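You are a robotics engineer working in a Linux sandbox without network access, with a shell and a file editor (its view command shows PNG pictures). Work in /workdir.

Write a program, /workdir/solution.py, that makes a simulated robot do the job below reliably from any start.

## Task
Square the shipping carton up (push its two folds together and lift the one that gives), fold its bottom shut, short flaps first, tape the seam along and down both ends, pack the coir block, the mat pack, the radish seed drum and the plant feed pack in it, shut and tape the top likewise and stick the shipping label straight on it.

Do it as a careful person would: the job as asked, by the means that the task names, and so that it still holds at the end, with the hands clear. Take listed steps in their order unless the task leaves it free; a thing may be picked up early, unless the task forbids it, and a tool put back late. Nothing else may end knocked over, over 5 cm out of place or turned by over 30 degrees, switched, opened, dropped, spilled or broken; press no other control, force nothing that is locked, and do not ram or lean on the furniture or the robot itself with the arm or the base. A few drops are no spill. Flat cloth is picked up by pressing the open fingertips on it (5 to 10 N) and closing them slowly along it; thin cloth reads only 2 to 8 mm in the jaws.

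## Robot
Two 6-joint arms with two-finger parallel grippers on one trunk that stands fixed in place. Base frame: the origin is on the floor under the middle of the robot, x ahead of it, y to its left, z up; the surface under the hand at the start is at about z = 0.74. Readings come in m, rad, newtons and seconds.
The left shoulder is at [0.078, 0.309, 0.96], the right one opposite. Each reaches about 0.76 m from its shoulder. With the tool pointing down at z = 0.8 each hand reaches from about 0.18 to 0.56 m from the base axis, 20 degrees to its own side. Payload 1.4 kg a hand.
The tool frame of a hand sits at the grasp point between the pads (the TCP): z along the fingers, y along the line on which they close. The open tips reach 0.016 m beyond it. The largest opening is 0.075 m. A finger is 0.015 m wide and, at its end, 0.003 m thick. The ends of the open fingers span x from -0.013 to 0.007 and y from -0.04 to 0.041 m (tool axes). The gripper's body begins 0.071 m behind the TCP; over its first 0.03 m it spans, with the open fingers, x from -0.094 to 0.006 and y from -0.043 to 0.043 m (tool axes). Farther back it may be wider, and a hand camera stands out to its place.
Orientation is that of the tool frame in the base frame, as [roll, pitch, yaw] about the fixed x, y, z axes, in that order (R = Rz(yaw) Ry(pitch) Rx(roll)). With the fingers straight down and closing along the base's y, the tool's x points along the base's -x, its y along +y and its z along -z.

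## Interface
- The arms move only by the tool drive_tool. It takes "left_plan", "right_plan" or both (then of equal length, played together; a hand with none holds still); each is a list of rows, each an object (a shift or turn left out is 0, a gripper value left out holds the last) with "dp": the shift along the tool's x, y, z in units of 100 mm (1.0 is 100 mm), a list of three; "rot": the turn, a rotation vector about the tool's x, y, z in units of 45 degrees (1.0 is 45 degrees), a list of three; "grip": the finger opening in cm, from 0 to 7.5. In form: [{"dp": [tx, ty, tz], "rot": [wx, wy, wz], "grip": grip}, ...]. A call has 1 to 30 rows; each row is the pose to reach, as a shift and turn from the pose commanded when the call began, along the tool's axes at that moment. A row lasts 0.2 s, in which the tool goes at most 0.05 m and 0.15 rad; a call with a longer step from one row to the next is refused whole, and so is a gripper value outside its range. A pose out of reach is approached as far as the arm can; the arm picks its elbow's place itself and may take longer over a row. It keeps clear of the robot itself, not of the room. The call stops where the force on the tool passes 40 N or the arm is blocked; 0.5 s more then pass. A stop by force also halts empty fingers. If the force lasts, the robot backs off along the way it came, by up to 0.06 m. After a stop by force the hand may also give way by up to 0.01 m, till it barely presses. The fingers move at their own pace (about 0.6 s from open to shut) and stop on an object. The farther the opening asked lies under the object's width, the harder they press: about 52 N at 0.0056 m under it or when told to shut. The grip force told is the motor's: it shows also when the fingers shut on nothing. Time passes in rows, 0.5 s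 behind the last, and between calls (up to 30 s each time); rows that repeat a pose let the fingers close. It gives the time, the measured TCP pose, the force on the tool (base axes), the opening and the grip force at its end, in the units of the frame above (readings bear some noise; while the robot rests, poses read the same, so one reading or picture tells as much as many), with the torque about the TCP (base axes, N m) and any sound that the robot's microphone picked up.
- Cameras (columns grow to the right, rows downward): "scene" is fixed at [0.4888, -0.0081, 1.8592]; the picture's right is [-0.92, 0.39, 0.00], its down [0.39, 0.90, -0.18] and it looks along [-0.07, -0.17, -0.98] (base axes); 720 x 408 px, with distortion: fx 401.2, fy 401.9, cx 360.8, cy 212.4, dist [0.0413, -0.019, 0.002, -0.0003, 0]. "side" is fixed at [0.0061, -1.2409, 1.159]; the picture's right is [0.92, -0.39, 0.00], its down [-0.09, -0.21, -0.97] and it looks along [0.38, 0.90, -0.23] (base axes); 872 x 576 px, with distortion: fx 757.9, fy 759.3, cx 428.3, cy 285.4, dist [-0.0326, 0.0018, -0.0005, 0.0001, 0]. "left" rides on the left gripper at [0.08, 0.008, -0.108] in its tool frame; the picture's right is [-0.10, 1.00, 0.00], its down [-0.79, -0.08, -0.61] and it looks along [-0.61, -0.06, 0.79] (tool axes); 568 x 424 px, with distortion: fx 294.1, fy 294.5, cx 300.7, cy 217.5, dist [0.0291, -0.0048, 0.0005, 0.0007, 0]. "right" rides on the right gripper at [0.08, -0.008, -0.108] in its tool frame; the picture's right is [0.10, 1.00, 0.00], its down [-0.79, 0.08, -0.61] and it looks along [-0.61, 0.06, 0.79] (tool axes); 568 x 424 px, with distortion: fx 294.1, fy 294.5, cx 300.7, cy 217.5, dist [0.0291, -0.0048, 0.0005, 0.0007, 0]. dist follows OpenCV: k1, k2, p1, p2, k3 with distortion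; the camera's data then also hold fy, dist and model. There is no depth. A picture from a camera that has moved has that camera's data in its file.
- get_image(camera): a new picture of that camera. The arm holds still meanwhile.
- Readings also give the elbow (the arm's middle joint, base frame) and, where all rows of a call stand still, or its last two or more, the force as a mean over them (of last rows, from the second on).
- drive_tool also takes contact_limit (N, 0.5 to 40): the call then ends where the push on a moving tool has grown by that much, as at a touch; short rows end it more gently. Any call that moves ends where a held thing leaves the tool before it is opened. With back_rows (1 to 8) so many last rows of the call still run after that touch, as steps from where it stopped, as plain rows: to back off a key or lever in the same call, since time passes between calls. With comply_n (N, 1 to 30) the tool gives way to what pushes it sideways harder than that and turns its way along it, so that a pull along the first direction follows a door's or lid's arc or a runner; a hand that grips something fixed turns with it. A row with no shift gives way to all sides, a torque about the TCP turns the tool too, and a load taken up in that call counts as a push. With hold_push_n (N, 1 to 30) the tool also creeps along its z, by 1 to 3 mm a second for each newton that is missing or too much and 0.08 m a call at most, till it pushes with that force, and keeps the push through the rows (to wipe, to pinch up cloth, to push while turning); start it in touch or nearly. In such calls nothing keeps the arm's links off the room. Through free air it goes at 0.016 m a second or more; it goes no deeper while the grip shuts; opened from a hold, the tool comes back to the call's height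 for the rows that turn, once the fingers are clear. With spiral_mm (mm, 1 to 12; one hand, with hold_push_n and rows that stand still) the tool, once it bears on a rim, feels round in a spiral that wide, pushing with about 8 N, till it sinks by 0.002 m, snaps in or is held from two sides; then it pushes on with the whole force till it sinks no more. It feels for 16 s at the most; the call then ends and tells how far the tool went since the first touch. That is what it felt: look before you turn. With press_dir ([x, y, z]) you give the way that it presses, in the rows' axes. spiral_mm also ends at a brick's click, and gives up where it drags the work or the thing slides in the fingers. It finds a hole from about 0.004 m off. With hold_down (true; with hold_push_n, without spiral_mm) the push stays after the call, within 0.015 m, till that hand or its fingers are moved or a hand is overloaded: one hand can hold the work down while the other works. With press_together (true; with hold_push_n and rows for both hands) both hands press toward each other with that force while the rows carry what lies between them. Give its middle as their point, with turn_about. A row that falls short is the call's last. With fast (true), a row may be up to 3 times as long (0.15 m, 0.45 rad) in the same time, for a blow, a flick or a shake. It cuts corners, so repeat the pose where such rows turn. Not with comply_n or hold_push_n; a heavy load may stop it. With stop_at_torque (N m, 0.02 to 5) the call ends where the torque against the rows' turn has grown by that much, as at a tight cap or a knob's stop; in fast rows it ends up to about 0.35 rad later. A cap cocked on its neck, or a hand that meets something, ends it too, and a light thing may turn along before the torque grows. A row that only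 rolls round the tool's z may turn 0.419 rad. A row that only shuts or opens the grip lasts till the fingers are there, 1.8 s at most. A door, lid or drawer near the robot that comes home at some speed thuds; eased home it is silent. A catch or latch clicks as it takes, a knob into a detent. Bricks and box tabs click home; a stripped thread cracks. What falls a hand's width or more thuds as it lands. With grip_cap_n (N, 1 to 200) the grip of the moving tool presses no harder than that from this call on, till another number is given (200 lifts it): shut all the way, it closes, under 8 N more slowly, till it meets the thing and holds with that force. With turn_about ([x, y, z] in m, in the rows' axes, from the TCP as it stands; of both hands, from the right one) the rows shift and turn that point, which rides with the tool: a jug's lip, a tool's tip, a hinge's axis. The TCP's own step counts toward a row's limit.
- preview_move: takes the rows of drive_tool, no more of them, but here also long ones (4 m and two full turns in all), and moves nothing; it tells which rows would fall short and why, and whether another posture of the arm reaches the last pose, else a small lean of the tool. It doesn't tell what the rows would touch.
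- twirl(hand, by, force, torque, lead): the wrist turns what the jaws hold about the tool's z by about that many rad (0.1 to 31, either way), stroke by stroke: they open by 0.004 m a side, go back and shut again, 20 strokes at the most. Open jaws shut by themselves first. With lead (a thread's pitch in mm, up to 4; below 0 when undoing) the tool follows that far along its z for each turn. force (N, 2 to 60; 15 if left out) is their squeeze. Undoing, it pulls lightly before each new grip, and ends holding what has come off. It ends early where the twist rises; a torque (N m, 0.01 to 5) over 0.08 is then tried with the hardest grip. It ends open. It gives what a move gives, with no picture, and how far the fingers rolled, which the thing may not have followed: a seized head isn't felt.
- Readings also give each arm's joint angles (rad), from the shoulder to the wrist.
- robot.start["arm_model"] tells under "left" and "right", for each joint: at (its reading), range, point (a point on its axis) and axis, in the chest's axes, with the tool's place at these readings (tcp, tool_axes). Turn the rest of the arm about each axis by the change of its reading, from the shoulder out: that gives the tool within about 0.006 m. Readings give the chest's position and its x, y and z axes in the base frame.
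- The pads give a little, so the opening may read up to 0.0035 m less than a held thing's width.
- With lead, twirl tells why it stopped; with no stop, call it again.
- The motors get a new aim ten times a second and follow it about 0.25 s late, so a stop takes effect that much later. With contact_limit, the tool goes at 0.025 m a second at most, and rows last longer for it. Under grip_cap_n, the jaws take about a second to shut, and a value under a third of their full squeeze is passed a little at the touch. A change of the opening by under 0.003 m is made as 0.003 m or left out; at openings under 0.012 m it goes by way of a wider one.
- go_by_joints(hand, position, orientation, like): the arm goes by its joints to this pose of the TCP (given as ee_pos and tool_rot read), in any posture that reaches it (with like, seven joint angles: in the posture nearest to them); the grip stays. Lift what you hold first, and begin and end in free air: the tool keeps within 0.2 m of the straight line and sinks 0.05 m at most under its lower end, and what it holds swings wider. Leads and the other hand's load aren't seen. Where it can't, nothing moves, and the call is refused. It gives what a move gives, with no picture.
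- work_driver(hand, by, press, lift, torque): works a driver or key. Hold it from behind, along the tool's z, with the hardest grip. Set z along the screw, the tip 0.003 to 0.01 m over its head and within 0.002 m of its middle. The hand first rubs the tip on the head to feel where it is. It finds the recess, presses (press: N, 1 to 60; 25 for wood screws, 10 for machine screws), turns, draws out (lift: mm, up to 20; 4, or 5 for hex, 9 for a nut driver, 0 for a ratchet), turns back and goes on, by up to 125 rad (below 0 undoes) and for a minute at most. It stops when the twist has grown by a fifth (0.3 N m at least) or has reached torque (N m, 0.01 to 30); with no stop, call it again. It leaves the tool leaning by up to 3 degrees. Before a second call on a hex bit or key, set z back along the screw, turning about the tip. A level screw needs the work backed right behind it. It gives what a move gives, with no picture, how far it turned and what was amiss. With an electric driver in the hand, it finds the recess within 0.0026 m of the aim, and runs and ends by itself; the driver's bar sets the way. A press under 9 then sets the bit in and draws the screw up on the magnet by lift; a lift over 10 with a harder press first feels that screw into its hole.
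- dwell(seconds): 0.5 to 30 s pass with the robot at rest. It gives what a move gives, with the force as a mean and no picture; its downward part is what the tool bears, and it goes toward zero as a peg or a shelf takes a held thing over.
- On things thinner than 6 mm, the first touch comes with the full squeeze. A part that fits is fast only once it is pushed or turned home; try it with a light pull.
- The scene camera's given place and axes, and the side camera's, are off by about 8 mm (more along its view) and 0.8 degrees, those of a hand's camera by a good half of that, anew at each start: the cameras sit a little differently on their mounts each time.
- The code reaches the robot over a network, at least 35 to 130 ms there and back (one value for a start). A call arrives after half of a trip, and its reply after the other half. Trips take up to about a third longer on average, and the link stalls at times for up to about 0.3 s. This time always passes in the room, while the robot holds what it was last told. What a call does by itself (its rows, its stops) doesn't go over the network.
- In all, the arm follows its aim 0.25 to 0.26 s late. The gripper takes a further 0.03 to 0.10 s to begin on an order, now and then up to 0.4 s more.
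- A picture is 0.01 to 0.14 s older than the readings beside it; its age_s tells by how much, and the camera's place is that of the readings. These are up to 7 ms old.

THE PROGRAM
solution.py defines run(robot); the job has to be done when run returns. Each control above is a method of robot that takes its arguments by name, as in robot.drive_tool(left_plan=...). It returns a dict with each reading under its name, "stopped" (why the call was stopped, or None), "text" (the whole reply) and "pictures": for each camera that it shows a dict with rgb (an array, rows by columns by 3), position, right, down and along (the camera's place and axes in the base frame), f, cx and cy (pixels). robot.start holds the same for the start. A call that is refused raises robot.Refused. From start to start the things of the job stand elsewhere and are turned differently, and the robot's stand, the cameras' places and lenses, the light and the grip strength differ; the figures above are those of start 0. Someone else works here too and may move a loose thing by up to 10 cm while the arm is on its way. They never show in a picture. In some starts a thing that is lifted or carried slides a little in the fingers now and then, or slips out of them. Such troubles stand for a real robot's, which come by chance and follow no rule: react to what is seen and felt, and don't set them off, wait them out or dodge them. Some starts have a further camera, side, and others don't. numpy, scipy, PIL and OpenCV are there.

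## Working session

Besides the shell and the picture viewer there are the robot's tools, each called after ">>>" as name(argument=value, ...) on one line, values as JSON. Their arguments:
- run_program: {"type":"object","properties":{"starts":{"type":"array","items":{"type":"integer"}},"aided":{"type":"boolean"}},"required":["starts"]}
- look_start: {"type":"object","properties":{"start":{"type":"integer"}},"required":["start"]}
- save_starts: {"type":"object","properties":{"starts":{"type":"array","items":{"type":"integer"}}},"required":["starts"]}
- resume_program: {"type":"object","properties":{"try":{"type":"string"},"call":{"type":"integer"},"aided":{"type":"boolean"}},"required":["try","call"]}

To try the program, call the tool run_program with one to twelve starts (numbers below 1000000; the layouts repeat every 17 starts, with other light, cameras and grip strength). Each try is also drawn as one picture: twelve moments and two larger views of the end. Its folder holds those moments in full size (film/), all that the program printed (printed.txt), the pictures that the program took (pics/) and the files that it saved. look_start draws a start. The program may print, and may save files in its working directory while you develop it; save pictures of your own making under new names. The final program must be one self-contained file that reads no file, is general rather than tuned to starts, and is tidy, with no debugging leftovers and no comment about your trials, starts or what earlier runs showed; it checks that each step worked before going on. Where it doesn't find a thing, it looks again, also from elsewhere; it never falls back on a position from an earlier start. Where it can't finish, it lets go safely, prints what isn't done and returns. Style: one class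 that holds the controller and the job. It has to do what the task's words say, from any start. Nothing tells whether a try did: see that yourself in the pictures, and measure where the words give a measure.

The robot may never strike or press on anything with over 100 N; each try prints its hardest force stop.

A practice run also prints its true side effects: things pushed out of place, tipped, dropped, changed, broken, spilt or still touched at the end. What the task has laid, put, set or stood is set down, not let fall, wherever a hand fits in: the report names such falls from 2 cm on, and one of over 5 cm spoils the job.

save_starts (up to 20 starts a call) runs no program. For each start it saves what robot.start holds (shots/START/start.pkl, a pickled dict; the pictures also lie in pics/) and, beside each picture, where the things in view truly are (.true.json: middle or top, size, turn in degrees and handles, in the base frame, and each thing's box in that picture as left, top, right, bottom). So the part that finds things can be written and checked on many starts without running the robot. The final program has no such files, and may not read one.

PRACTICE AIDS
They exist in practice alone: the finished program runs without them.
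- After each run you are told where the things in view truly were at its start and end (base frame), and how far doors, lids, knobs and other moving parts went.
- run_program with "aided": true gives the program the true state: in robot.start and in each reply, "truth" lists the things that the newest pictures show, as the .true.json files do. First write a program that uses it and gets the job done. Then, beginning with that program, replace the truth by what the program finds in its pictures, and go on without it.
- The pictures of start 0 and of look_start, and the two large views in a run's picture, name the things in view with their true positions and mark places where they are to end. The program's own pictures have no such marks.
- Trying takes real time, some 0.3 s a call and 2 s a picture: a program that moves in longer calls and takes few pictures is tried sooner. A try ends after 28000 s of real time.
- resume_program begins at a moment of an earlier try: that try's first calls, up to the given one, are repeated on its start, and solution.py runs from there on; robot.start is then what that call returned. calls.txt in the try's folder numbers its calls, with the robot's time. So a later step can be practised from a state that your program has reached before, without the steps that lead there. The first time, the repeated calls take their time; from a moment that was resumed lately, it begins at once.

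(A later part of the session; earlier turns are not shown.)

View /workdir/runs/023_start5/film.png

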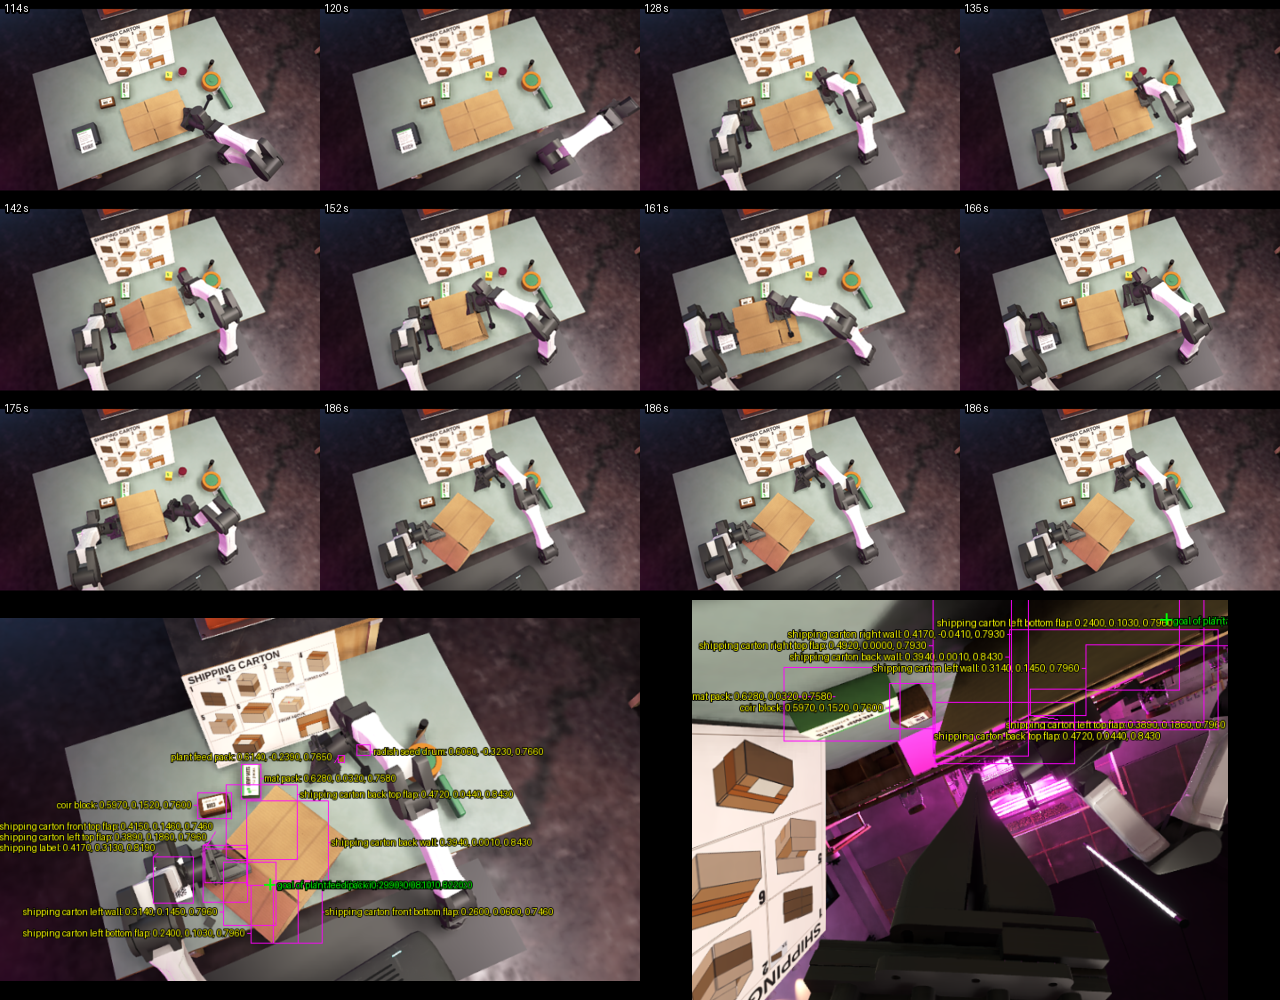

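```bash
cd /workdir && cat runs/029_start5/log.txt | cut -c1-200; cat runs/023_start5/log.txt | cut -c1-200
```

```text
--- side
 100 167s L 413,161,822 e-7,-2,-6 r2 F-4,0,2 g0
      box b:0,0,0,0 t:0,0,0,0 w86 [0.405, 0.014, 0.746] y-96 t0
 101 170s R 382,-141,822 e-3,1,-4 r1 F0,-2,3 g0
 102 172s L 412,130,824 e-4,-2,-3 r1 F8,8,-4 g0 R 387,-111,822 e-2,1,-5 r1 F5,-7,-3 g0
      box b:0,0,0,0 t:0,0,0,0 w86 [0.405, 0.015, 0.746] y-96 t0
 103 174s L 409,94,854 e-7,-8,2 r2 F9,5,-3 g0 R 386,-135,851 e-3,7,-1 r1 F-2,2,-4 g0
      box b:0,0,0,0 t:0,0,0,0 w59 [0.404, 0.016, 0.761] y-97 t8
 105 177s L 420,133,829 e0,1,1 r1 F-7,-4,3 g0 R 384,-170,826 e-2,1,0 r1 F-6,4,4 g0
      box b:0,0,0,0 t:0,0,0,0 w59 [0.403, 0.024, 0.746] y-97 t0
EXC KeyError('inside') ['run:943', 'job:959', 'find_carton:919', 'true_carton:914']
real 13 cpu 1
 79 124s L 408,131,805 e-1,-1,-2 r0 F-8,2,1 g0
      box b:0,.,0,0 t:0,.,0,0 w2 [0.406, 0.003, 0.746] y-92 t0
 80 128s R 395,-269,808 e1,0,-3 r0 F-7,-2,0 g0
      box b:0,0,.,0 t:0,0,.,0 w2 [0.406, 0.003, 0.746] y-92 t0
 81 130s L 405,113,755 e-3,-4,-2 r1 F-6,3,4 g0 R 393,-257,759 e-2,-2,1 r1 F-8,-7,4 g0
      box b:0,0,0,0 t:0,0,.,. w2 [0.406, 0.001, 0.746] y-92 t0
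 82 132s L 405,105,756 e-3,-12,-1 r1 F-5,24,5 g0 R 391,-251,760 e-3,3,-1 r1 F8,-24,-1 g0
      box b:0,0,0,0 t:0,0,.,. w2 [0.405, 0.002, 0.746] y-92 t0
 83 135s R 395,-247,787 e0,5,3 r1 F6,-24,1 g0
      box b:0,0,0,0 t:0,0,.,. w12 [0.406, 0.002, 0.746] y-92 t0
 84 140s L 406,119,753 e-2,1,-3 r0 F-1,1,5 g0 R 396,-117,899 e-1,6,-5 r1 F-8,-7,0 g0
      box b:0,0,0,0 t:0,0,.,. w86 [0.409, 0.004, 0.747] y-93 t1
 85 142s L 407,117,757 e-1,0,0 r1 F-1,2,-2 g0 R 390,-271,815 e-2,0,-3 r0 F0,1,3 g0
      box b:0,0,0,. t:0,0,0,. w30 [0.408, 0.004, 0.746] y-94 t0
 86 145s R 392,-214,879 e0,1,-1 r0 F8,0,0 g60
      box b:0,0,.,0 t:0,0,.,0 w30 [0.408, 0.004, 0.746] y-94 t0
 88 148s R 391,-224,808 e-3,0,-2 r1 F-8,-2,1 g60
      box b:0,0,.,0 t:0,0,.,0 w19 [0.408, 0.004, 0.746] y-94 t0
 89 152s L 406,120,752 e-2,1,-3 r1 F2,2,6 g0 R 399,-56,896 e1,8,-2 r1 F-6,-4,5 g60
      box b:0,0,.,0 t:0,0,.,0 w104 [0.406, 0.005, 0.747] y-93 t1
 91 155s L 412,239,921 e0,0,-4 r1 F1,-1,-4 g0
      box b:0,0,.,0 t:.,0,.,0 w103 [0.406, 0.005, 0.746] y-92 t0
 92 157s R 401,-29,884 e2,4,-3 r1 F-6,-5,2 g60
      box b:0,0,.,0 t:.,0,.,0 w116 [0.406, 0.006, 0.746] y-92 t0
 93 158s R 401,2,862 e1,5,-7 r1 F-6,-5,1 g60
      box b:.,0,0,0 t:.,0,0,0 w133 [0.406, 0.006, 0.746] y-92 t0
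 94 160s R 401,19,859 e0,6,7 r2 F-7,-8,7 g60
      box b:.,0,0,0 t:.,0,0,0 w135 [0.404, 0.019, 0.746] y-94 t0
 95 161s R 405,36,858 e5,13,22 r5 F-8,-9,11 g60
      box b:0,0,0,0 t:.,0,.,0 w135 [0.408, 0.037, 0.746] y-96 t0
 97 166s R 392,-146,935 e-2,1,-3 r1 F-1,2,-4 g60
      box b:0,0,.,0 t:.,0,.,0 w86 [0.405, 0.014, 0.746] y-96 t0
   carton [0.405, 0.01, 0.822] yaw -96.4 up [-0.002, 0.0, 1.0] moved [-0.001, 0.014, 0.0] fit 10 0.0007
== sq 99
   rate left #6068 cost 5.6 gap 0.008 room 0.07
   rate right #124 cost 0.2 gap 0.023 room 0.30
   pair cost 5.8 gap 0.216 0.008/0.07 0.023/0.30
 100 170s L 417,161,827 e-3,0,-2 r1 F8,0,-2 g59
      box b:0,0,.,. t:0,0,.,0 w86 [0.405, 0.014, 0.746] y-96 t0
 101 173s R 375,-140,818 e-6,0,-7 r2 F2,-2,4 g0
      box b:0,0,.,0 t:0,0,.,. w86 [0.405, 0.014, 0.746] y-96 t0
 102 175s L 415,130,828 e-2,-1,-1 r1 F8,6,-2 g59 R 383,-109,823 e-2,1,-2 r0 F-4,-9,4 g0
      box b:0,0,0,0 t:0,0,.,. w86 [0.405, 0.015, 0.746] y-96 t0
 104 179s L 393,113,923 e20,9,53 r33 F0,2,4 g59 R 455,-96,919 e-49,7,48 r11 F-9,2,0 g0
      box b:0,0,.,0 t:0,0,.,0 w53 [0.389, 0.054, 0.776] y-78 t17
 105 183s L 378,102,873 e4,-2,4 r1 F-2,1,5 g59 R 486,-87,871 e-18,17,-1 r5 F2,-2,2 g0
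      box b:0,0,.,. t:0,0,0,0 w26 [0.343, 0.099, 0.766] y-61 t11
 107 186s L 356,128,869 e0,0,-1 r0 F-5,-2,3 g59 R 520,-126,875 e-1,2,4 r1 F-14,3,0 g0
      box b:0,.,0,. t:0,0,0,0 w38 [0.338, 0.103, 0.746] y-61 t0
   carton [0.366, 0.052, 0.794] yaw -61.0 up [-0.001, 0.001, 1.0] moved [-0.074, 0.052, -0.074] fit 11 0.0008
== t1 109
real 76 cpu 1
```

```bash
cd /workdir
python3 - <<'E'
s=open('src/60_carton.py').read()
i=s.index('    def tumble(')
open('old/tumble.py','w').write(s[i:])
s=s[:i]+'''    def stand_up(self, end, spot, yaw):
        """Takes the lying carton by the upper long flap of one end and stands it at a spot with that end up."""
        carton = self.things["carton"]
        wall = "back" if carton.R[2, 2] > 0 else "front"
        axis = unit(np.cross(end * carton.R[:, 1], Z))
        points = np.vstack([corners(plate) for plate in carton_plates(carton).values()])
        pivot = points[np.argmin(points @ (rot(axis, 60) @ carton.R)[2])] * (Y + Z)
        plans = []
        for turn in wrap(yaw - heading(carton.R[:, 0]) + vec(0, 180)):
            foot = vec(*spot, 0) + rot(Z, turn) @ rot(axis, 90) @ carton.R @ pivot
            stages = []
            for tip, bend, part, lift in ((0, 20, 0, 0), (20, 30, 0, 0), (45, 40, 0, 0.003), (55, 40, 0.5, 0.012),
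                                          (55, 40, 1, 0.004), (68, 26, 1, 0), (80, 12, 1, 0), (90, 0, 1, 0)):
                R = rot(Z, part * turn) @ rot(axis, tip) @ carton.R
                p = carton.p + part * (foot - R @ pivot - carton.p)
                stages.append(changed(carton, R=R, p=vec(*p[:2], self.table_z + lift - R[2] @ pivot),
                                      flaps={**carton.flaps, (wall, end): -bend}))
            flaps = [placed([carton_plates(stage)[wall, end]], stage.p, stage.R)[0] for stage in stages]
            slant, flip = (a[:, None] for a in grid(range(-60, 61, 10), (0, 180)))
            R = np.array([flap.axes for flap in flaps]) @ rot(Z, slant) @ rot(X, 90 * end) @ rot(Z, flip)
            p = np.array([flap.centre + end * (FLAP / 2 - 0.015) * flap.axes[:, 1] for flap in flaps])
            for hand in SIDE:
                try:
                    plans.append((self.rate(hand, p, R, 0.04, (slant[:, 0] / 50) ** 2 + abs(turn) / 180,
                                            ignore=("carton", "arm"))[0], hand, stages))
                except Trouble:
                    continue
        best, hand, stages = min(plans, key=lambda plan: plan[0].cost)
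        first = best.ways[0]
        self.stow(OTHER[hand])
        self.travel(**{hand: Way(first.p + 0.05 * end * carton.R[:, 1] - 0.012 * Z, first.R, 0.045)})
        self.move(0.06, **{hand: Way(first.p - 0.012 * Z, first.R)})
        self.set_grip(hand, 0)
        for way in best.ways[1:]:
            self.move(0.08, **{hand: way})
            self.pic('side')
        self.set_grip(hand, 0.04)
        self.shift(hand, 0.05 * Z)
        self.things["carton"] = stages[-1]
'''
open('src/60_carton.py','w').write(s)
d=open('dev.py').read()
d=d.replace("""L += [(P['front'].centre + vec(0, -.045, .0765), T['inside']['top'])] * ('inside' in T) +""","""L += [(P['front'].centre + vec(0, -.045, .0765), T[k]['top']) for k in ('inside',) if k in T] +""")
open('dev.py','w').write(d)
E
cat > j3.py <<'E'
def job(s):
    s.steps(('cal',s.aided_start),('sq',lambda:(s.square_up(),s.find_carton())),('t1',lambda:(s.stand_up(-1,vec(.42,-.03),-90),s.find_carton())))
E
./mk 5 st.py j3.py; cat dry.py | head -40; cat log.txt 2>/dev/null | head -20
```

```text
dry ok 5 13 25.3 real 1 cpu 1
#!/usr/bin/env python3
"""dry.py [start] : runs solution.py on a purely kinematic stand-in"""
import sys,os,runpy,pickle,json,glob
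exec(open('/workdir/src/00_geometry.py').read())
class Fake:
    class Refused(Exception): pass
    def __init__(s,n):
        s.start=pickle.load(open(f'/workdir/shots/{n}/start.pkl','rb'))
        s.start['truth']=sum([json.load(open(f))['things'] for f in glob.glob(f'/workdir/shots/{n}/pics/*.true.json')],[])
        s.st=dict(s.start); s.calls=0
    def setp(s,h,p,R):
        s.st[h+'_ee_pos']=list(p); s.st[h+'_tool_rot']=list(Rotation.from_matrix(R).as_euler('xyz'))
    def drive_tool(s,left_plan=None,right_plan=None,**kw):
        s.calls+=1
        for h,pl in (('left',left_plan),('right',right_plan)):
            if not pl: continue
            p=np.array(s.st[h+'_ee_pos']); R=Rotation.from_euler('xyz',s.st[h+'_tool_rot']).as_matrix(); a=np.zeros(3); B=np.eye(3)
            for r in pl:
                a1=np.array(r.get('dp',[0,0,0]))/10; B1=spin(np.array(r.get('rot',[0,0,0]))*np.pi/4)
                if np.linalg.norm(a1-a)>0.05 or np.linalg.norm(unspin(B.T@B1))>0.15: raise s.Refused('step')
                a,B=a1,B1
                if 'grip' in r: s.st[h+'_finger_gap']=r['grip']/100
            s.setp(h,p+R@a,R@B)
        s.st['clock']=round(s.st['clock']+0.5+0.2*len(left_plan or right_plan),1)
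        return dict(s.st)
    def go_by_joints(s,hand,position,orientation,like=None):
        s.setp(hand,np.array(position),Rotation.from_euler('xyz',orientation).as_matrix()); return dict(s.st)
    def dwell(s,seconds): return dict(s.st)
    def get_image(s,camera): return {'pictures':s.start['pictures'],'stopped':None,'truth':s.start['truth']}
os.makedirs('/tmp/dry',exist_ok=True); os.chdir('/tmp/dry')
for n in sys.argv[1].split(','):
    f=Fake(int(n)); runpy.run_path('/workdir/solution.py')['run'](f); print('dry ok',n,f.calls,f.st['clock'],open('log.txt').read().split('\n')[-2])
```

```bash
cd /workdir && grep -v box /tmp/dry/log.txt | cut -c1-120
```

```text
   rate left #3 cost 4.2 gap 0.020 room 0.06
   rate right #22 cost 1.2 gap 0.044 room 0.23
 100 4s L 143,539,1013 e-4,1,2 r3 F0,0,1 g0
 101 9s R 245,17,900 e-2,-6,-8 r2 F-1,0,0 g45
 102 11s R 300,23,909 e4,5,1 r1 F-1,0,0 g45
 103 11s R 300,23,909 e4,5,1 r1 F-1,0,0 g0
 104 14s R 345,13,993 e1,1,-5 r2 F-1,0,0 g0
 106 16s R 418,3,1037 e1,-1,-7 r3 F-1,0,0 g0
 108 18s R 409,-18,1046 e2,-1,-5 r1 F-1,0,0 g0
 110 19s R 373,-35,1051 e0,-1,7 r3 F-1,0,0 g0
 112 20s R 425,-36,1023 e1,-1,-5 r1 F-1,0,0 g0
 114 22s R 468,-38,1000 e2,-3,-7 r1 F-1,0,0 g0
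 116 23s R 509,-38,976 e12,-3,-7 r2 F-1,0,0 g0
 118 24s R 509,-38,976 e12,-3,-7 r2 F-1,0,0 g40
 119 25s R 494,-35,1023 e-1,-1,-10 r3 F-1,0,0 g40
== t1 119
real 1 cpu 1
```

>>> resume_program(try="runs/023_start5", call=99, aided=true)

```text
start 5: the program ran to its end; ended at 195 s after 22 calls; force stops 0; side effects: none; picture: runs/030_start5/film.png
truly, at the start (base frame, m): shipping carton middle [0.406, 0.003, 0.746], turned -92.0 degrees; coir block middle [0.597, 0.152, 0.76], turned 82.0 degrees; shipping carton inside top [0.361, 0.005, 0.822], turned -92.0 degrees; mat pack middle [0.628, 0.032, 0.758], turned -19.0 degrees; radish seed drum middle [0.606, -0.323, 0.766], turned 131.0 degrees; plant feed pack middle [0.614, -0.239, 0.765], turned -28.0 degrees; shipping label middle [0.417, 0.313, 0.819], turned -92.0 degrees; green tape gun middle [0.447, -0.461, 0.773], turned 2.0 degrees; shipping carton left bottom flap middle [0.322, 0.037, 0.752], turned to 0.0 degrees (shut 90.0, open 0.0); shipping carton front bottom flap middle [0.317, 0.007, 0.746], turned to 0.0 degrees (shut 90.0, open 0.0); shipping carton left wall middle [0.407, 0.033, 0.752], turned to 2.0 degrees (shut 90.0, open 0.0); label feeder middle [0.443, 0.312, 0.781], turned -92.0 degrees; shipping carton left top flap middle [0.492, 0.03, 0.752], turned to 0.0 degrees (shut 90.0, open 0.0); shipping carton back bottom flap middle [0.311, -0.143, 0.755], turned to 0.0 degrees (shut 90.0, open 0.0); shipping carton front top flap middle [0.494, 0.0, 0.746], turned to 0.0 degrees (shut 90.0, open 0.0); shipping carton back wall middle [0.4, -0.147, 0.755], turned to 178.0 degrees (shut 90.0, open 0.0)
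truly, at the end (base frame, m): shipping carton middle [0.345, -0.012, 0.87], turned -90.0 degrees; coir block middle [0.597, 0.152, 0.76], turned 82.0 degrees; shipping carton inside top [0.422, -0.012, 0.915], turned -90.0 degrees; mat pack middle [0.628, 0.032, 0.758], turned -19.0 degrees; radish seed drum middle [0.606, -0.323, 0.766], turned 131.0 degrees; plant feed pack middle [0.614, -0.239, 0.765], turned -28.0 degrees; shipping label middle [0.417, 0.313, 0.819], turned -92.0 degrees; shipping carton back bottom flap middle [0.498, -0.036, 0.959], turned to -1.6 degrees (shut 90.0, open 0.0); shipping carton right bottom flap middle [0.42, -0.131, 0.955], turned to -0.0 degrees (shut 90.0, open 0.0); shipping carton back wall middle [0.497, -0.036, 0.87], turned to 99.2 degrees (shut 90.0, open 0.0); shipping carton left bottom flap middle [0.421, 0.083, 0.955], turned to 0.0 degrees (shut 90.0, open 0.0); shipping carton front bottom flap middle [0.345, -0.012, 0.959], turned to 0.3 degrees (shut 90.0, open 0.0); shipping carton right wall middle [0.42, -0.131, 0.87], turned to 80.8 degrees (shut 90.0, open 0.0); shipping carton left wall middle [0.421, 0.083, 0.87], turned to 80.8 degrees (shut 90.0, open 0.0); shipping carton back top flap middle [0.496, -0.036, 0.782], turned to 1.4 degrees (shut 90.0, open 0.0); shipping carton right top flap middle [0.42, -0.131, 0.786], turned to -0.0 degrees (shut 90.0, open 0.0)
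truly, parts that move: shipping carton left bottom flap turns from 90 (shut) to 0 (open) degrees: 0 at the start, 0 to 0 on the way, 0 at the end; shipping carton front bottom flap turns from 90 (shut) to 0 (open) degrees: 0 at the start, 0 to 0.3 on the way, 0.3 at the end; shipping carton left wall turns from 90 (shut) to 0 (open) degrees: 2 at the start, 2 to 87.1 on the way, 80.8 at the end; shipping carton left top flap turns from 90 (shut) to 0 (open) degrees: 0 at the start, 0 to 0 on the way, -0 at the end; shipping carton back bottom flap turns from 90 (shut) to 0 (open) degrees: 0 at the start, -15.9 to 0 on the way, -1.6 at the end; shipping carton front top flap turns from 90 (shut) to 0 (open) degrees: 0 at the start, 0 to 0 on the way, 0 at the end; shipping carton back wall turns from 90 (shut) to 0 (open) degrees: 178 at the start, 92.9 to 178 on the way, 99.2 at the end; shipping carton right wall turns from 90 (shut) to 0 (open) degrees: 86.8 at the start, 80.6 to 87.1 on the way, 80.8 at the end
```

```bash
cd /workdir && CROP=180,130,680,520 ./show
```

```text
   rate left #3 cost 4.2 gap 0.020 room 0.06
   rate right #22 cost 1.2 gap 0.044 room 0.23
 100 170s L 147,536,1013 e0,-2,2 r0 F2,4,4 g0
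      box b:0,0,0,0 t:0,0,0,0 w86 [0.405, 0.014, 0.746] y-96 t0
 101 175s R 247,23,902 e0,-1,-6 r1 F2,1,4 g45
 102 177s R 296,18,906 e-1,0,-2 r0 F-4,-2,2 g45
 103 178s R 299,22,918 e3,5,10 r3 F-2,-2,3 g3
      box b:0,0,0,-15 t:0,0,0,0 w87 [0.407, 0.018, 0.747] y-97 t1
 104 181s R 352,12,1008 e8,0,10 r4 F-4,-4,-2 g3
      box b:0,0,0,-12 t:0,0,0,0 w80 [0.355, 0.034, 0.811] y-98 t34
      box b:0,0,0,-12 t:0,0,0,0 w80 [0.355, 0.034, 0.81] y-98 t34
 106 184s R 417,2,1035 e0,-2,-8 r1 F-9,-4,-6 g3
      box b:0,0,0,-5 t:0,0,0,0 w80 [0.283, 0.038, 0.898] y-97 t81
      box b:0,0,0,-5 t:0,0,0,0 w80 [0.281, 0.038, 0.898] y-97 t81
 108 185s R 409,-17,1046 e1,-1,-6 r1 F-12,-2,-7 g3
      box b:0,0,0,-5 t:0,0,0,0 w80 [0.252, 0.012, 0.933] y-94 t90
      box b:0,0,0,-5 t:0,0,0,0 w80 [0.251, 0.012, 0.933] y-93 t90
 110 187s R 373,-35,1040 e1,0,-4 r1 F6,2,2 g3
      box b:0,0,0,-5 t:0,0,0,0 w80 [0.215, -0.014, 0.927] y-90 t90
 112 188s R 423,-36,1021 e0,-2,-7 r1 F-10,-2,-6 g3
      box b:0,0,0,-5 t:0,0,0,0 w80 [0.266, -0.017, 0.906] y-90 t90
      box b:0,0,0,-5 t:0,0,0,0 w80 [0.265, -0.017, 0.906] y-90 t90
 114 190s R 465,-36,1000 e-1,-1,-7 r1 F-9,-2,-4 g3
      box b:0,0,0,-5 t:0,0,0,0 w80 [0.311, -0.016, 0.879] y-90 t88
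 116 192s R 497,-34,987 e1,0,4 r0 F-10,-2,-2 g3
      box b:0,0,0,-1 t:0,0,0,1 w80 [0.344, -0.011, 0.872] y-90 t90
 118 194s R 497,-34,988 e0,1,5 r0 F-4,-1,-2 g40
      box b:0,0,0,-1 t:0,0,0,1 w80 [0.345, -0.012, 0.87] y-90 t90
 119 195s R 497,-32,1030 e3,2,-3 r0 F3,1,2 g40
   carton [0.421, -0.024, 0.87] yaw -90.1 up [0.001, -1.0, 0.001] moved [0.001, 0.006, -0.001] fit 11 0.0005
== t1 121
real 40 cpu 1
```

View /workdir/v/a.png

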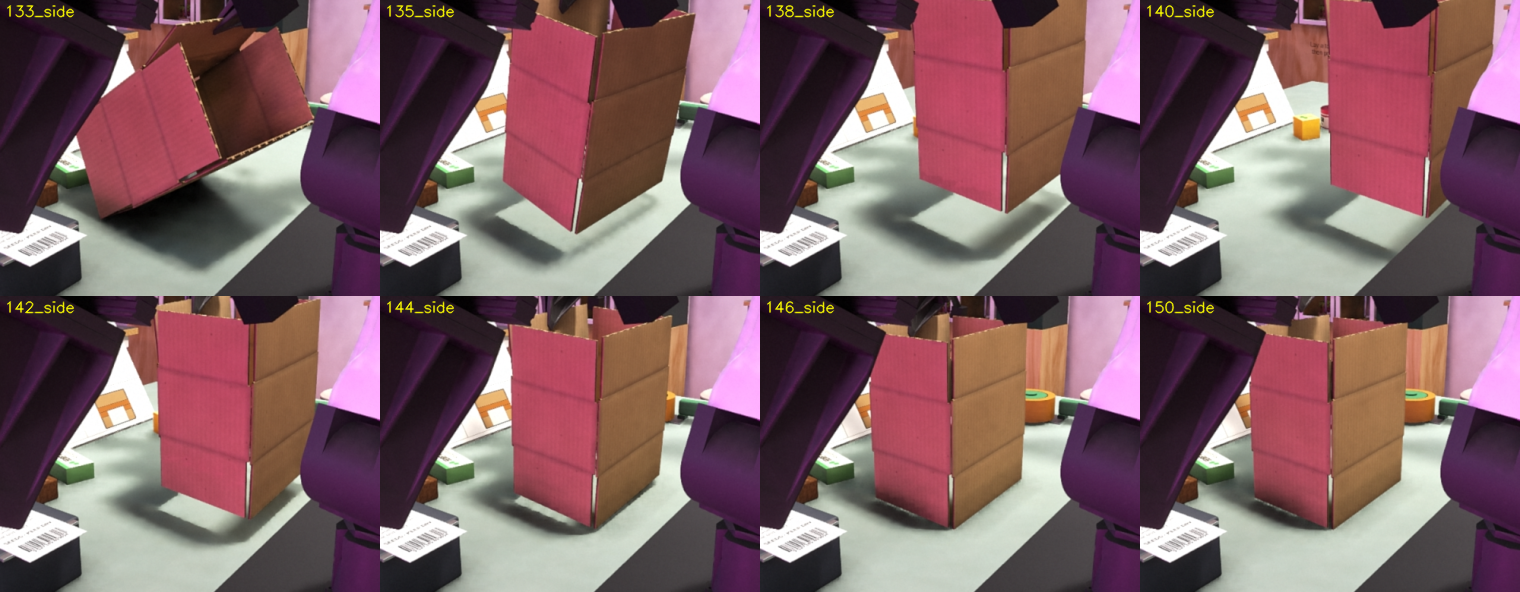

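```bash
cd /workdir
./rs 030 t1
cat > j4.py <<'E'
def job(s):
    c=s.things['carton']
    def on(wall,a,r=.055,off=0.,f=0.):
        P=placed([carton_plates(changed(c,flaps={(wall,-1):a}))[wall,-1]],c.p,c.R)[0]
        return P.centre-(r-FLAP/2)*P.axes[:,1]+(.006+off)*P.axes[:,2], -f*P.axes[:,2]
    def W(h,a,**k):
        p,f=on(h,a,**k); i=heading(SIDE[h]*c.R[:,0]); return by_tip(p,leaning(i,np.interp(a,(0,90,150),(35,20,0)),i+90*SIDE[h]),0.,f)
    s.travel(**{h:W(h,0,off=.03) for h in ('right','left')})
    last=0
    for top in (45,90,115,140):
        for a in range(last+ (top-last)%25,top+1,25): s.move(.06,**{h:[W(h,max(0,a-12),f=1),W(h,a,f=1)] for h in SIDE})
        s.pic('side')
        s.move(.08,**{h:[W(h,a) for a in np.linspace(top,10,6)] for h in SIDE}); s.pic('side'); last=25
E
./mk 5 st.py j4.py
```

```text
/workdir/runs/030_start5 call 121
dry ok 5 20 35.0 real 0 cpu 1
```

>>> resume_program(try="runs/030_start5", call=121, aided=true)

```text
start 5: the program ran to its end; ended at 234 s after 28 calls; force stops 0; side effects: none; picture: runs/031_start5/film.png
truly, at the start (base frame, m): shipping carton middle [0.406, 0.003, 0.746], turned -92.0 degrees; coir block middle [0.597, 0.152, 0.76], turned 82.0 degrees; shipping carton inside top [0.361, 0.005, 0.822], turned -92.0 degrees; mat pack middle [0.628, 0.032, 0.758], turned -19.0 degrees; radish seed drum middle [0.606, -0.323, 0.766], turned 131.0 degrees; plant feed pack middle [0.614, -0.239, 0.765], turned -28.0 degrees; shipping label middle [0.417, 0.313, 0.819], turned -92.0 degrees; green tape gun middle [0.447, -0.461, 0.773], turned 2.0 degrees; shipping carton left bottom flap middle [0.322, 0.037, 0.752], turned to 0.0 degrees (shut 90.0, open 0.0); shipping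 carton front bottom flap middle [0.317, 0.007, 0.746], turned to 0.0 degrees (shut 90.0, open 0.0); shipping carton left wall middle [0.407, 0.033, 0.752], turned to 2.0 degrees (shut 90.0, open 0.0); label feeder middle [0.443, 0.312, 0.781], turned -92.0 degrees; shipping carton left top flap middle [0.492, 0.03, 0.752], turned to 0.0 degrees (shut 90.0, open 0.0); shipping carton back bottom flap middle [0.311, -0.143, 0.755], turned to 0.0 degrees (shut 90.0, open 0.0); shipping carton front top flap middle [0.494, 0.0, 0.746], turned to 0.0 degrees (shut 90.0, open 0.0); shipping carton back wall middle [0.4, -0.147, 0.755], turned to 178.0 degrees (shut 90.0, open 0.0)
truly, at the end (base frame, m): shipping carton middle [0.36, -0.025, 0.87], turned -88.0 degrees; coir block middle [0.597, 0.152, 0.76], turned 82.0 degrees; shipping carton inside top [0.437, -0.022, 0.915], turned -88.0 degrees; mat pack middle [0.628, 0.032, 0.758], turned -19.0 degrees; radish seed drum middle [0.606, -0.323, 0.766], turned 131.0 degrees; plant feed pack middle [0.614, -0.239, 0.765], turned -28.0 degrees; shipping label middle [0.417, 0.313, 0.819], turned -92.0 degrees; shipping carton left bottom flap middle [0.433, 0.048, 0.935], turned to 61.7 degrees (shut 90.0, open 0.0); shipping carton right bottom flap middle [0.441, -0.096, 0.931], turned to 69.4 degrees (shut 90.0, open 0.0); shipping carton left wall middle [0.433, 0.082, 0.87], turned to 87.4 degrees (shut 90.0, open 0.0); shipping carton right wall middle [0.441, -0.132, 0.87], turned to 87.4 degrees (shut 90.0, open 0.0); shipping carton front bottom flap middle [0.359, -0.025, 0.959], turned to -1.4 degrees (shut 90.0, open 0.0); shipping carton back bottom flap middle [0.517, -0.026, 0.959], turned to -4.5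 degrees (shut 90.0, open 0.0); shipping carton back wall middle [0.514, -0.026, 0.87], turned to 92.6 degrees (shut 90.0, open 0.0); shipping carton left top flap middle [0.433, 0.082, 0.786], turned to -0.0 degrees (shut 90.0, open 0.0); shipping carton right top flap middle [0.441, -0.132, 0.786], turned to -0.0 degrees (shut 90.0, open 0.0)
truly, parts that move: shipping carton left bottom flap turns from 90 (shut) to 0 (open) degrees: 0 at the start, 0 to 117.8 on the way, 61.7 at the end; shipping carton front bottom flap turns from 90 (shut) to 0 (open) degrees: 0 at the start, -6.2 to 0.3 on the way, -1.4 at the end; shipping carton left wall turns from 90 (shut) to 0 (open) degrees: 2 at the start, 2 to 87.5 on the way, 87.4 at the end; shipping carton left top flap turns from 90 (shut) to 0 (open) degrees: 0 at the start, 0 to 0 on the way, -0 at the end; shipping carton back bottom flap turns from 90 (shut) to 0 (open) degrees: 0 at the start, -15.9 to 0 on the way, -4.5 at the end; shipping carton front top flap turns from 90 (shut) to 0 (open) degrees: 0 at the start, 0 to 0.9 on the way, 0.9 at the end; shipping carton back wall turns from 90 (shut) to 0 (open) degrees: 178 at the start, 92.5 to 178 on the way, 92.6 at the end; shipping carton right wall turns from 90 (shut) to 0 (open) degrees: 86.8 at the start, 80.3 to 87.5 on the way, 87.4 at the end
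```

```bash
cd /workdir && CROP=250,80,680,460 W=320 ./show
```

```text
 122 199s R 412,-172,978 e0,0,-3 r0 F2,0,3 g0
      box b:0,0,0,-1 t:0,0,0,1 w80 [0.342, -0.01, 0.87] y-91 t90
 123 203s L 423,123,978 e-2,-1,-2 r0 F-10,1,-3 g0
 124 205s L 417,81,979 e0,6,-1 r1 F-7,6,-2 g0 R 422,-131,978 e1,-8,-2 r1 F-10,-6,-4 g0
      box b:10,10,0,-1 t:0,0,0,1 w80 [0.345, -0.012, 0.87] y-89 t90
 125 206s L 414,65,973 e0,12,4 r2 F-9,9,0 g0 R 425,-113,972 e1,-11,3 r2 F-11,-7,0 g0
      box b:27,32,-2,-3 t:0,0,0,1 w80 [0.345, -0.012, 0.87] y-89 t90
      box b:27,33,-2,-3 t:0,0,0,1 w80 [0.345, -0.012, 0.87] y-89 t90
 127 208s L 417,88,977 e-2,2,-5 r1 F8,-2,2 g0 R 418,-134,978 e-1,0,-4 r1 F10,2,3 g0
      box b:10,13,-1,-3 t:0,0,0,1 w80 [0.345, -0.012, 0.87] y-89 t90
 129 210s L 416,66,976 e1,8,3 r1 F-9,8,0 g0 R 420,-112,973 e-3,-7,0 r1 F-11,-6,-1 g0
      box b:25,32,-1,-3 t:0,0,0,1 w80 [0.344, -0.013, 0.87] y-89 t90
 130 211s L 415,49,965 e4,8,10 r1 F-7,8,3 g0 R 423,-100,963 e-3,-11,8 r1 F-11,-8,2 g0
      box b:45,50,-6,-7 t:0,0,0,1 w80 [0.346, -0.015, 0.87] y-89 t90
 131 213s L 419,38,951 e9,6,18 r3 F0,6,10 g0 R 424,-93,953 e-3,-13,20 r1 F-8,-7,9 g0
      box b:63,64,-6,-7 t:0,0,0,1 w84 [0.349, -0.02, 0.87] y-89 t90
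      box b:64,64,-6,-7 t:0,0,0,1 w84 [0.349, -0.02, 0.87] y-89 t90
 133 215s L 419,87,977 e1,2,-4 r1 F9,-2,2 g0 R 419,-133,977 e0,0,-4 r1 F11,2,2 g0
      box b:31,31,-1,-4 t:0,0,0,1 w85 [0.347, -0.021, 0.87] y-88 t90
 135 216s L 412,56,974 e-2,-1,2 r1 F-9,4,-3 g0 R 419,-105,973 e-5,1,1 r1 F-12,-4,-3 g0
      box b:37,38,-1,-4 t:0,0,0,1 w85 [0.347, -0.02, 0.87] y-88 t90
 136 218s L 412,43,962 e1,3,7 r1 F-5,5,2 g0 R 421,-90,958 e-5,-1,3 r1 F-11,-5,0 g0
      box b:53,60,-2,-4 t:0,0,0,1 w85 [0.349, -0.02, 0.87] y-88 t90
 137 219s L 415,34,950 e5,2,17 r2 F-1,4,7 g0 R 425,-88,953 e-2,-8,20 r2 F-9,-7,9 g0
      box b:68,65,-3,-4 t:0,0,0,1 w85 [0.351, -0.022, 0.87] y-88 t90
 138 221s L 423,29,939 e12,-4,29 r6 F-8,6,7 g0 R 437,-90,943 e10,-9,33 r5 F-7,-7,11 g0
      box b:79,77,-1,-4 t:0,0,0,1 w87 [0.361, -0.025, 0.87] y-88 t90
 140 223s L 420,86,978 e1,1,-3 r0 F10,-3,1 g0 R 418,-134,977 e-1,-1,-4 r1 F8,2,2 g0
      box b:39,38,-1,-4 t:0,0,0,1 w86 [0.35, -0.022, 0.87] y-88 t90
 142 225s L 412,56,970 e-2,-2,-2 r1 F-9,4,-3 g0 R 418,-105,972 e-5,1,-1 r1 F-10,-4,-4 g0
      box b:40,39,-1,-4 t:0,0,0,1 w86 [0.351, -0.021, 0.871] y-88 t90
 143 226s L 412,43,958 e1,3,3 r0 F-8,6,0 g0 R 423,-90,957 e-3,-2,1 r1 F-14,-4,-1 g0
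      box b:57,62,-2,-4 t:0,0,0,1 w85 [0.353, -0.022, 0.87] y-87 t90
 144 228s L 413,37,949 e3,5,16 r2 F-1,6,9 g0 R 423,-86,946 e-4,-5,13 r1 F-3,-4,8 g0
      box b:67,74,-2,-5 t:0,0,0,1 w86 [0.354, -0.023, 0.87] y-87 t90
 145 229s L 421,35,938 e11,2,28 r5 F-8,7,7 g0 R 425,-83,919 e-1,-2,10 r0 F-11,-6,3 g0
      box b:79,106,-1,-7 t:0,0,0,1 w87 [0.359, -0.023, 0.87] y-89 t90
 146 231s L 420,39,908 e7,-5,19 r4 F-3,2,6 g0 R 422,-88,894 e-3,4,5 r1 F-10,-5,0 g0
      box b:117,133,-1,-11 t:0,0,0,1 w87 [0.359, -0.023, 0.87] y-89 t90
 148 234s L 420,87,977 e1,2,-4 r1 F10,-3,2 g0 R 419,-133,977 e0,0,-4 r1 F10,2,2 g0
      box b:61,69,-1,-4 t:0,0,0,1 w87 [0.36, -0.025, 0.87] y-88 t90
real 49 cpu 1
```

View /workdir/v/a.png

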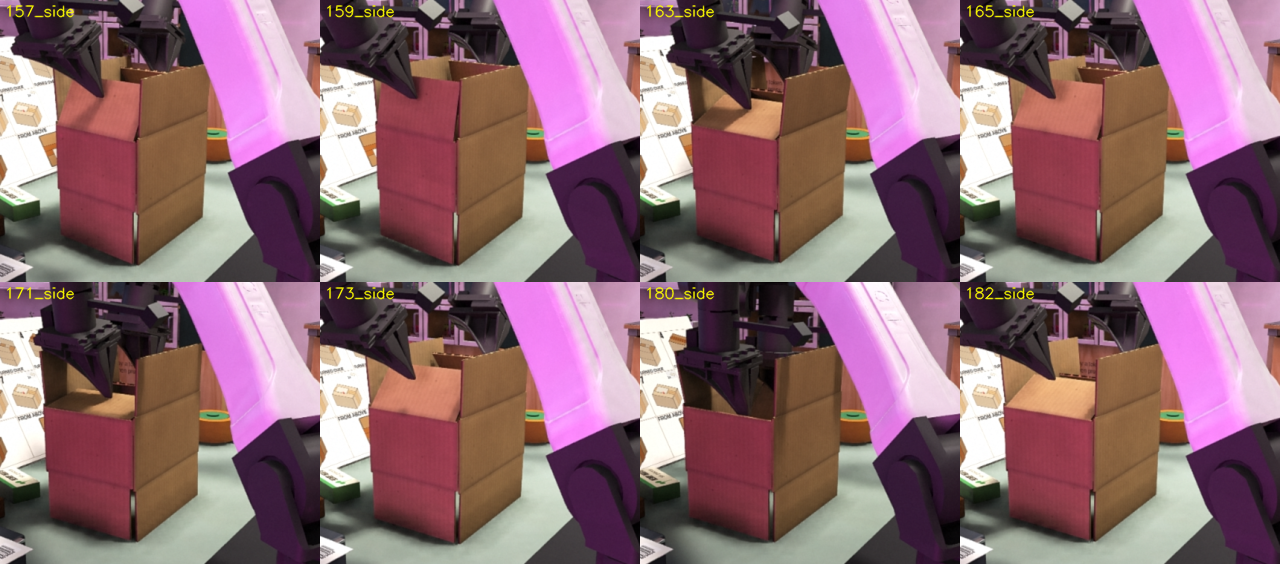

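```bash
cd /workdir
cat old/gun.py | head -60; ls old v | tr '\n' ' '; python3 - <<'E'
import cv2,glob,numpy as np
f=sorted(glob.glob('/workdir/runs/013_start5/pics/*right.png'))+sorted(glob.glob('/workdir/runs/012_start5/pics/*right.png'))+sorted(glob.glob('/workdir/runs/015_start5/pics/*.png'))
print([x[14:] for x in f])
E
```

```text
GX=0.035; GT=Ry(-10*D)@DOWN@Rz(np.pi)
def gunpose(r,e,psi):
    x=-np.cos(psi*D)*Z+np.sin(psi*D)*e; y=np.cos(psi*D)*e+np.sin(psi*D)*Z; G=np.column_stack([x,y,np.cross(x,y)])
    return r-G@[0.228-GX,-0.034,0],G@GT
def takegun(c):
    h='right'; a=c.a[h]
    def hp(gx):
        g=c.T['green tape gun']; G=Rz(g['yaw']*D); return np.array(g['handles'][0])+G@[gx,0,0],G
    p,G=hp(0.015)
    c.go(right=(p+0.08*Z,G@DOWN,0.06),joint=True); c.go(right=(p,G@DOWN),v=0.08); c.grip(h,0)
    a.load=(3.5,A(-0.095,0.02,0)); c.rel(h,0.03*Z)
    o=p+G@[0.08,0,0]; T=Rz(55*D)
    c.go(right=(o+T@(p-o)+0.03*Z,T@G@DOWN)); c.rel(h,-0.03*Z,v=0.04); a.load=(0,0*X); c.grip(h,0); c.grip(h,0.06); c.rel(h,0.08*Z); c.pic('scene')
    p,G=hp(GX) if type(c.r).__name__!="Fake" else (o+T@(p-o),T@G)
    c.go(right=(p+0.08*Z,G@GT),joint=True); c.go(right=(p,G@GT),v=0.08); c.grip(h,0); c.pic('right'); log(c.T['green tape gun'])
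    a.load=(3.5,A(0.075,-0.02,0)); a.at=GT.T@[0.228-GX,-0.034,0]; c.rel(h,0.1*Z); log(c.T['green tape gun'])
old: an1.py an2.py an3.py an4.py an5.py base.py col.py ctl.py dry.py e1.py e2.py e3.py e4.py e5.py e6.py e7.py e8.py fitk.py fitk2.py gun.py mk rs tumble.py  v: a.png b.png scenes0.png scenes1.png scenes2.png side0.png ['013_start5/pics/000_right.png', '013_start5/pics/019_right.png', '013_start5/pics/026_right.png', '012_start5/pics/000_right.png', '015_start5/pics/045_scene.png', '015_start5/pics/047_left.png', '015_start5/pics/052_left.png', '015_start5/pics/054_left.png', '015_start5/pics/057_left.png', '015_start5/pics/058_side.png', '015_start5/pics/059_scene.png']
```

```bash
cd /workdir && ./mont.py v/a.png 3 480 runs/013_start5/pics/000_right.png runs/013_start5/pics/019_right.png runs/015_start5/pics/047_left.png runs/015_start5/pics/052_left.png runs/015_start5/pics/054_left.png runs/015_start5/pics/057_left.png
```

```text
(no output)
```

View /workdir/v/a.png

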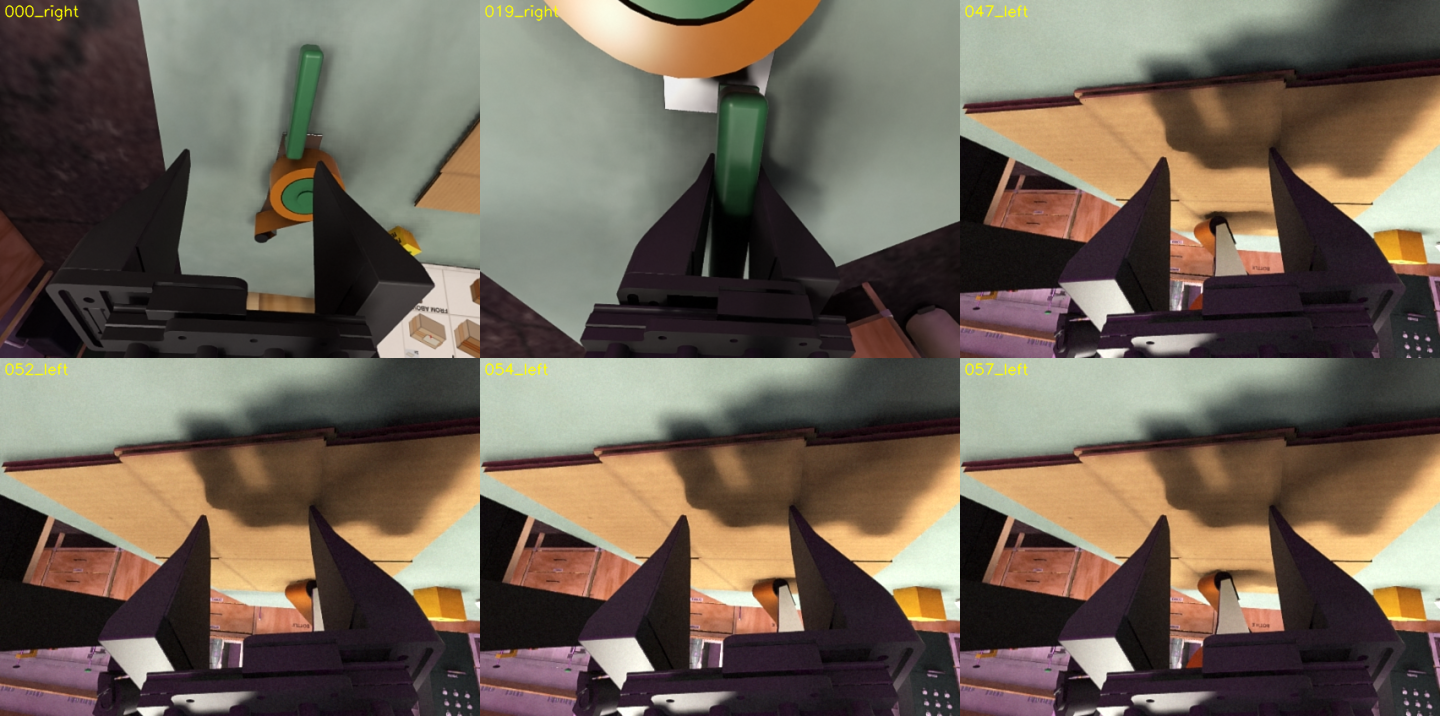

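```bash
cd /workdir && ls runs/00[2-4]_start0/pics/*.png | sed 's/runs.//;s/_start0.pics//' | tr '\n' ' '; ls runs/01[0-2]_start5/pics/*.png | sed 's/runs.//;s/_start5.pics//' | tr '\n' ' '; grep -n "pic(" old/e1.py old/e2.py old/e5.py old/e6.py | cut -c1-220
```

```text
002/000_left.png 002/000_right.png 002/000_scene.png 002/000_side.png 002/004_right.png 002/006_right.png 002/009_right.png 002/011_right.png 002/013_right.png 002/016_right.png 002/018_right.png 002/020_right.png 002/022_right.png 002/023_side.png 002/024_scene.png 003/000_left.png 003/000_right.png 003/000_scene.png 003/000_side.png 004/000_left.png 004/000_right.png 004/000_scene.png 004/000_side.png 004/002_right.png 004/005_right.png 004/007_right.png 004/009_right.png 004/011_right.png 004/014_right.png 004/016_right.png 004/017_side.png 004/019_scene.png 004/021_left.png 004/023_left.png 004/026_left.png 004/028_left.png 004/031_left.png 010/028_scene.png 010/038_side.png 010/049_side.png 011/048_scene.png 011/049_side.png 011/052_side.png 011/053_scene.png 012/000_left.png 012/000_right.png 012/000_scene.png 012/000_side.png old/e1.py:8:    r=c.pic('right'); print(r.keys(), r['text'], r.get('truth'))
old/e1.py:9:    r=c.move(right=([0.62,-0.46,0.84],DOWN)); print(r['text']); c.pic('right')
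old/e1.py:10:    r=c.move(right=([0.62,-0.50,0.84],Rz(60*D)@DOWN)); print(r['text']); c.pic('right')
old/e1.py:11:    r=c.move(right=([0.62,-0.46,0.84],Rz(-80*D)@DOWN)); print(r['text']); c.pic('right')
old/e1.py:12:    r=c.move(right=([0.45,-0.2,0.98],Rv([0,-30*D,0])@DOWN)); print(r['text']); c.pic('right')
old/e1.py:14:        r=c.move(right=(p,Rv([0,-20*D,0])@DOWN)); print(r['text']); c.pic('right')
old/e1.py:15:    c.pic('side'); c.pic('scene')
old/e2.py:10:            c.jmove(right=view('right',t,Rz(0.1)@Ry(-30*D)@DOWN,0.39)); c.pic('right')
old/e2.py:12:        c.pic('right')
old/e2.py:13:        c.move(right=([0.445,-0.498,0.768],DOWN)); c.pic('right')
old/e2.py:14:        c.grip('right',0); c.pic('right'); log(c.T['green tape gun'])
old/e2.py:15:        c.rel('right',0.08*Z); log(c.T['green tape gun']); c.pic('right','side'); log(c.T['green tape gun'])
old/e2.py:17:        c.jmove(right=(p,R)); c.pic('scene'); log(c.T['green tape gun'])
old/e2.py:20:            try: c.jmove(left=view('left',t,R,d)); c.pic('left')
old/e5.py:6:    c.pic('scene'); B,u,v,P=fr()
old/e5.py:19:    c.pic('side')
old/e5.py:22:    c.dwell(5); c.pic('side'); c.box()
old/e6.py:6:    c.pic('scene','side'); B,u,v,P=fr()
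old/e6.py:9:    c.grip('right',0,grip_cap_n=20); c.pic('right')
old/e6.py:14:    c.go(left=arc(-30)); c.pic('left')
old/e6.py:18:    c.pic('left')
```

```bash
cd /workdir && ./mont.py v/a.png 3 520 runs/002_start0/pics/0{18,20}_right.png runs/004_start0/pics/0{21,23,26,28}_left.png
```

```text
(no output)
```

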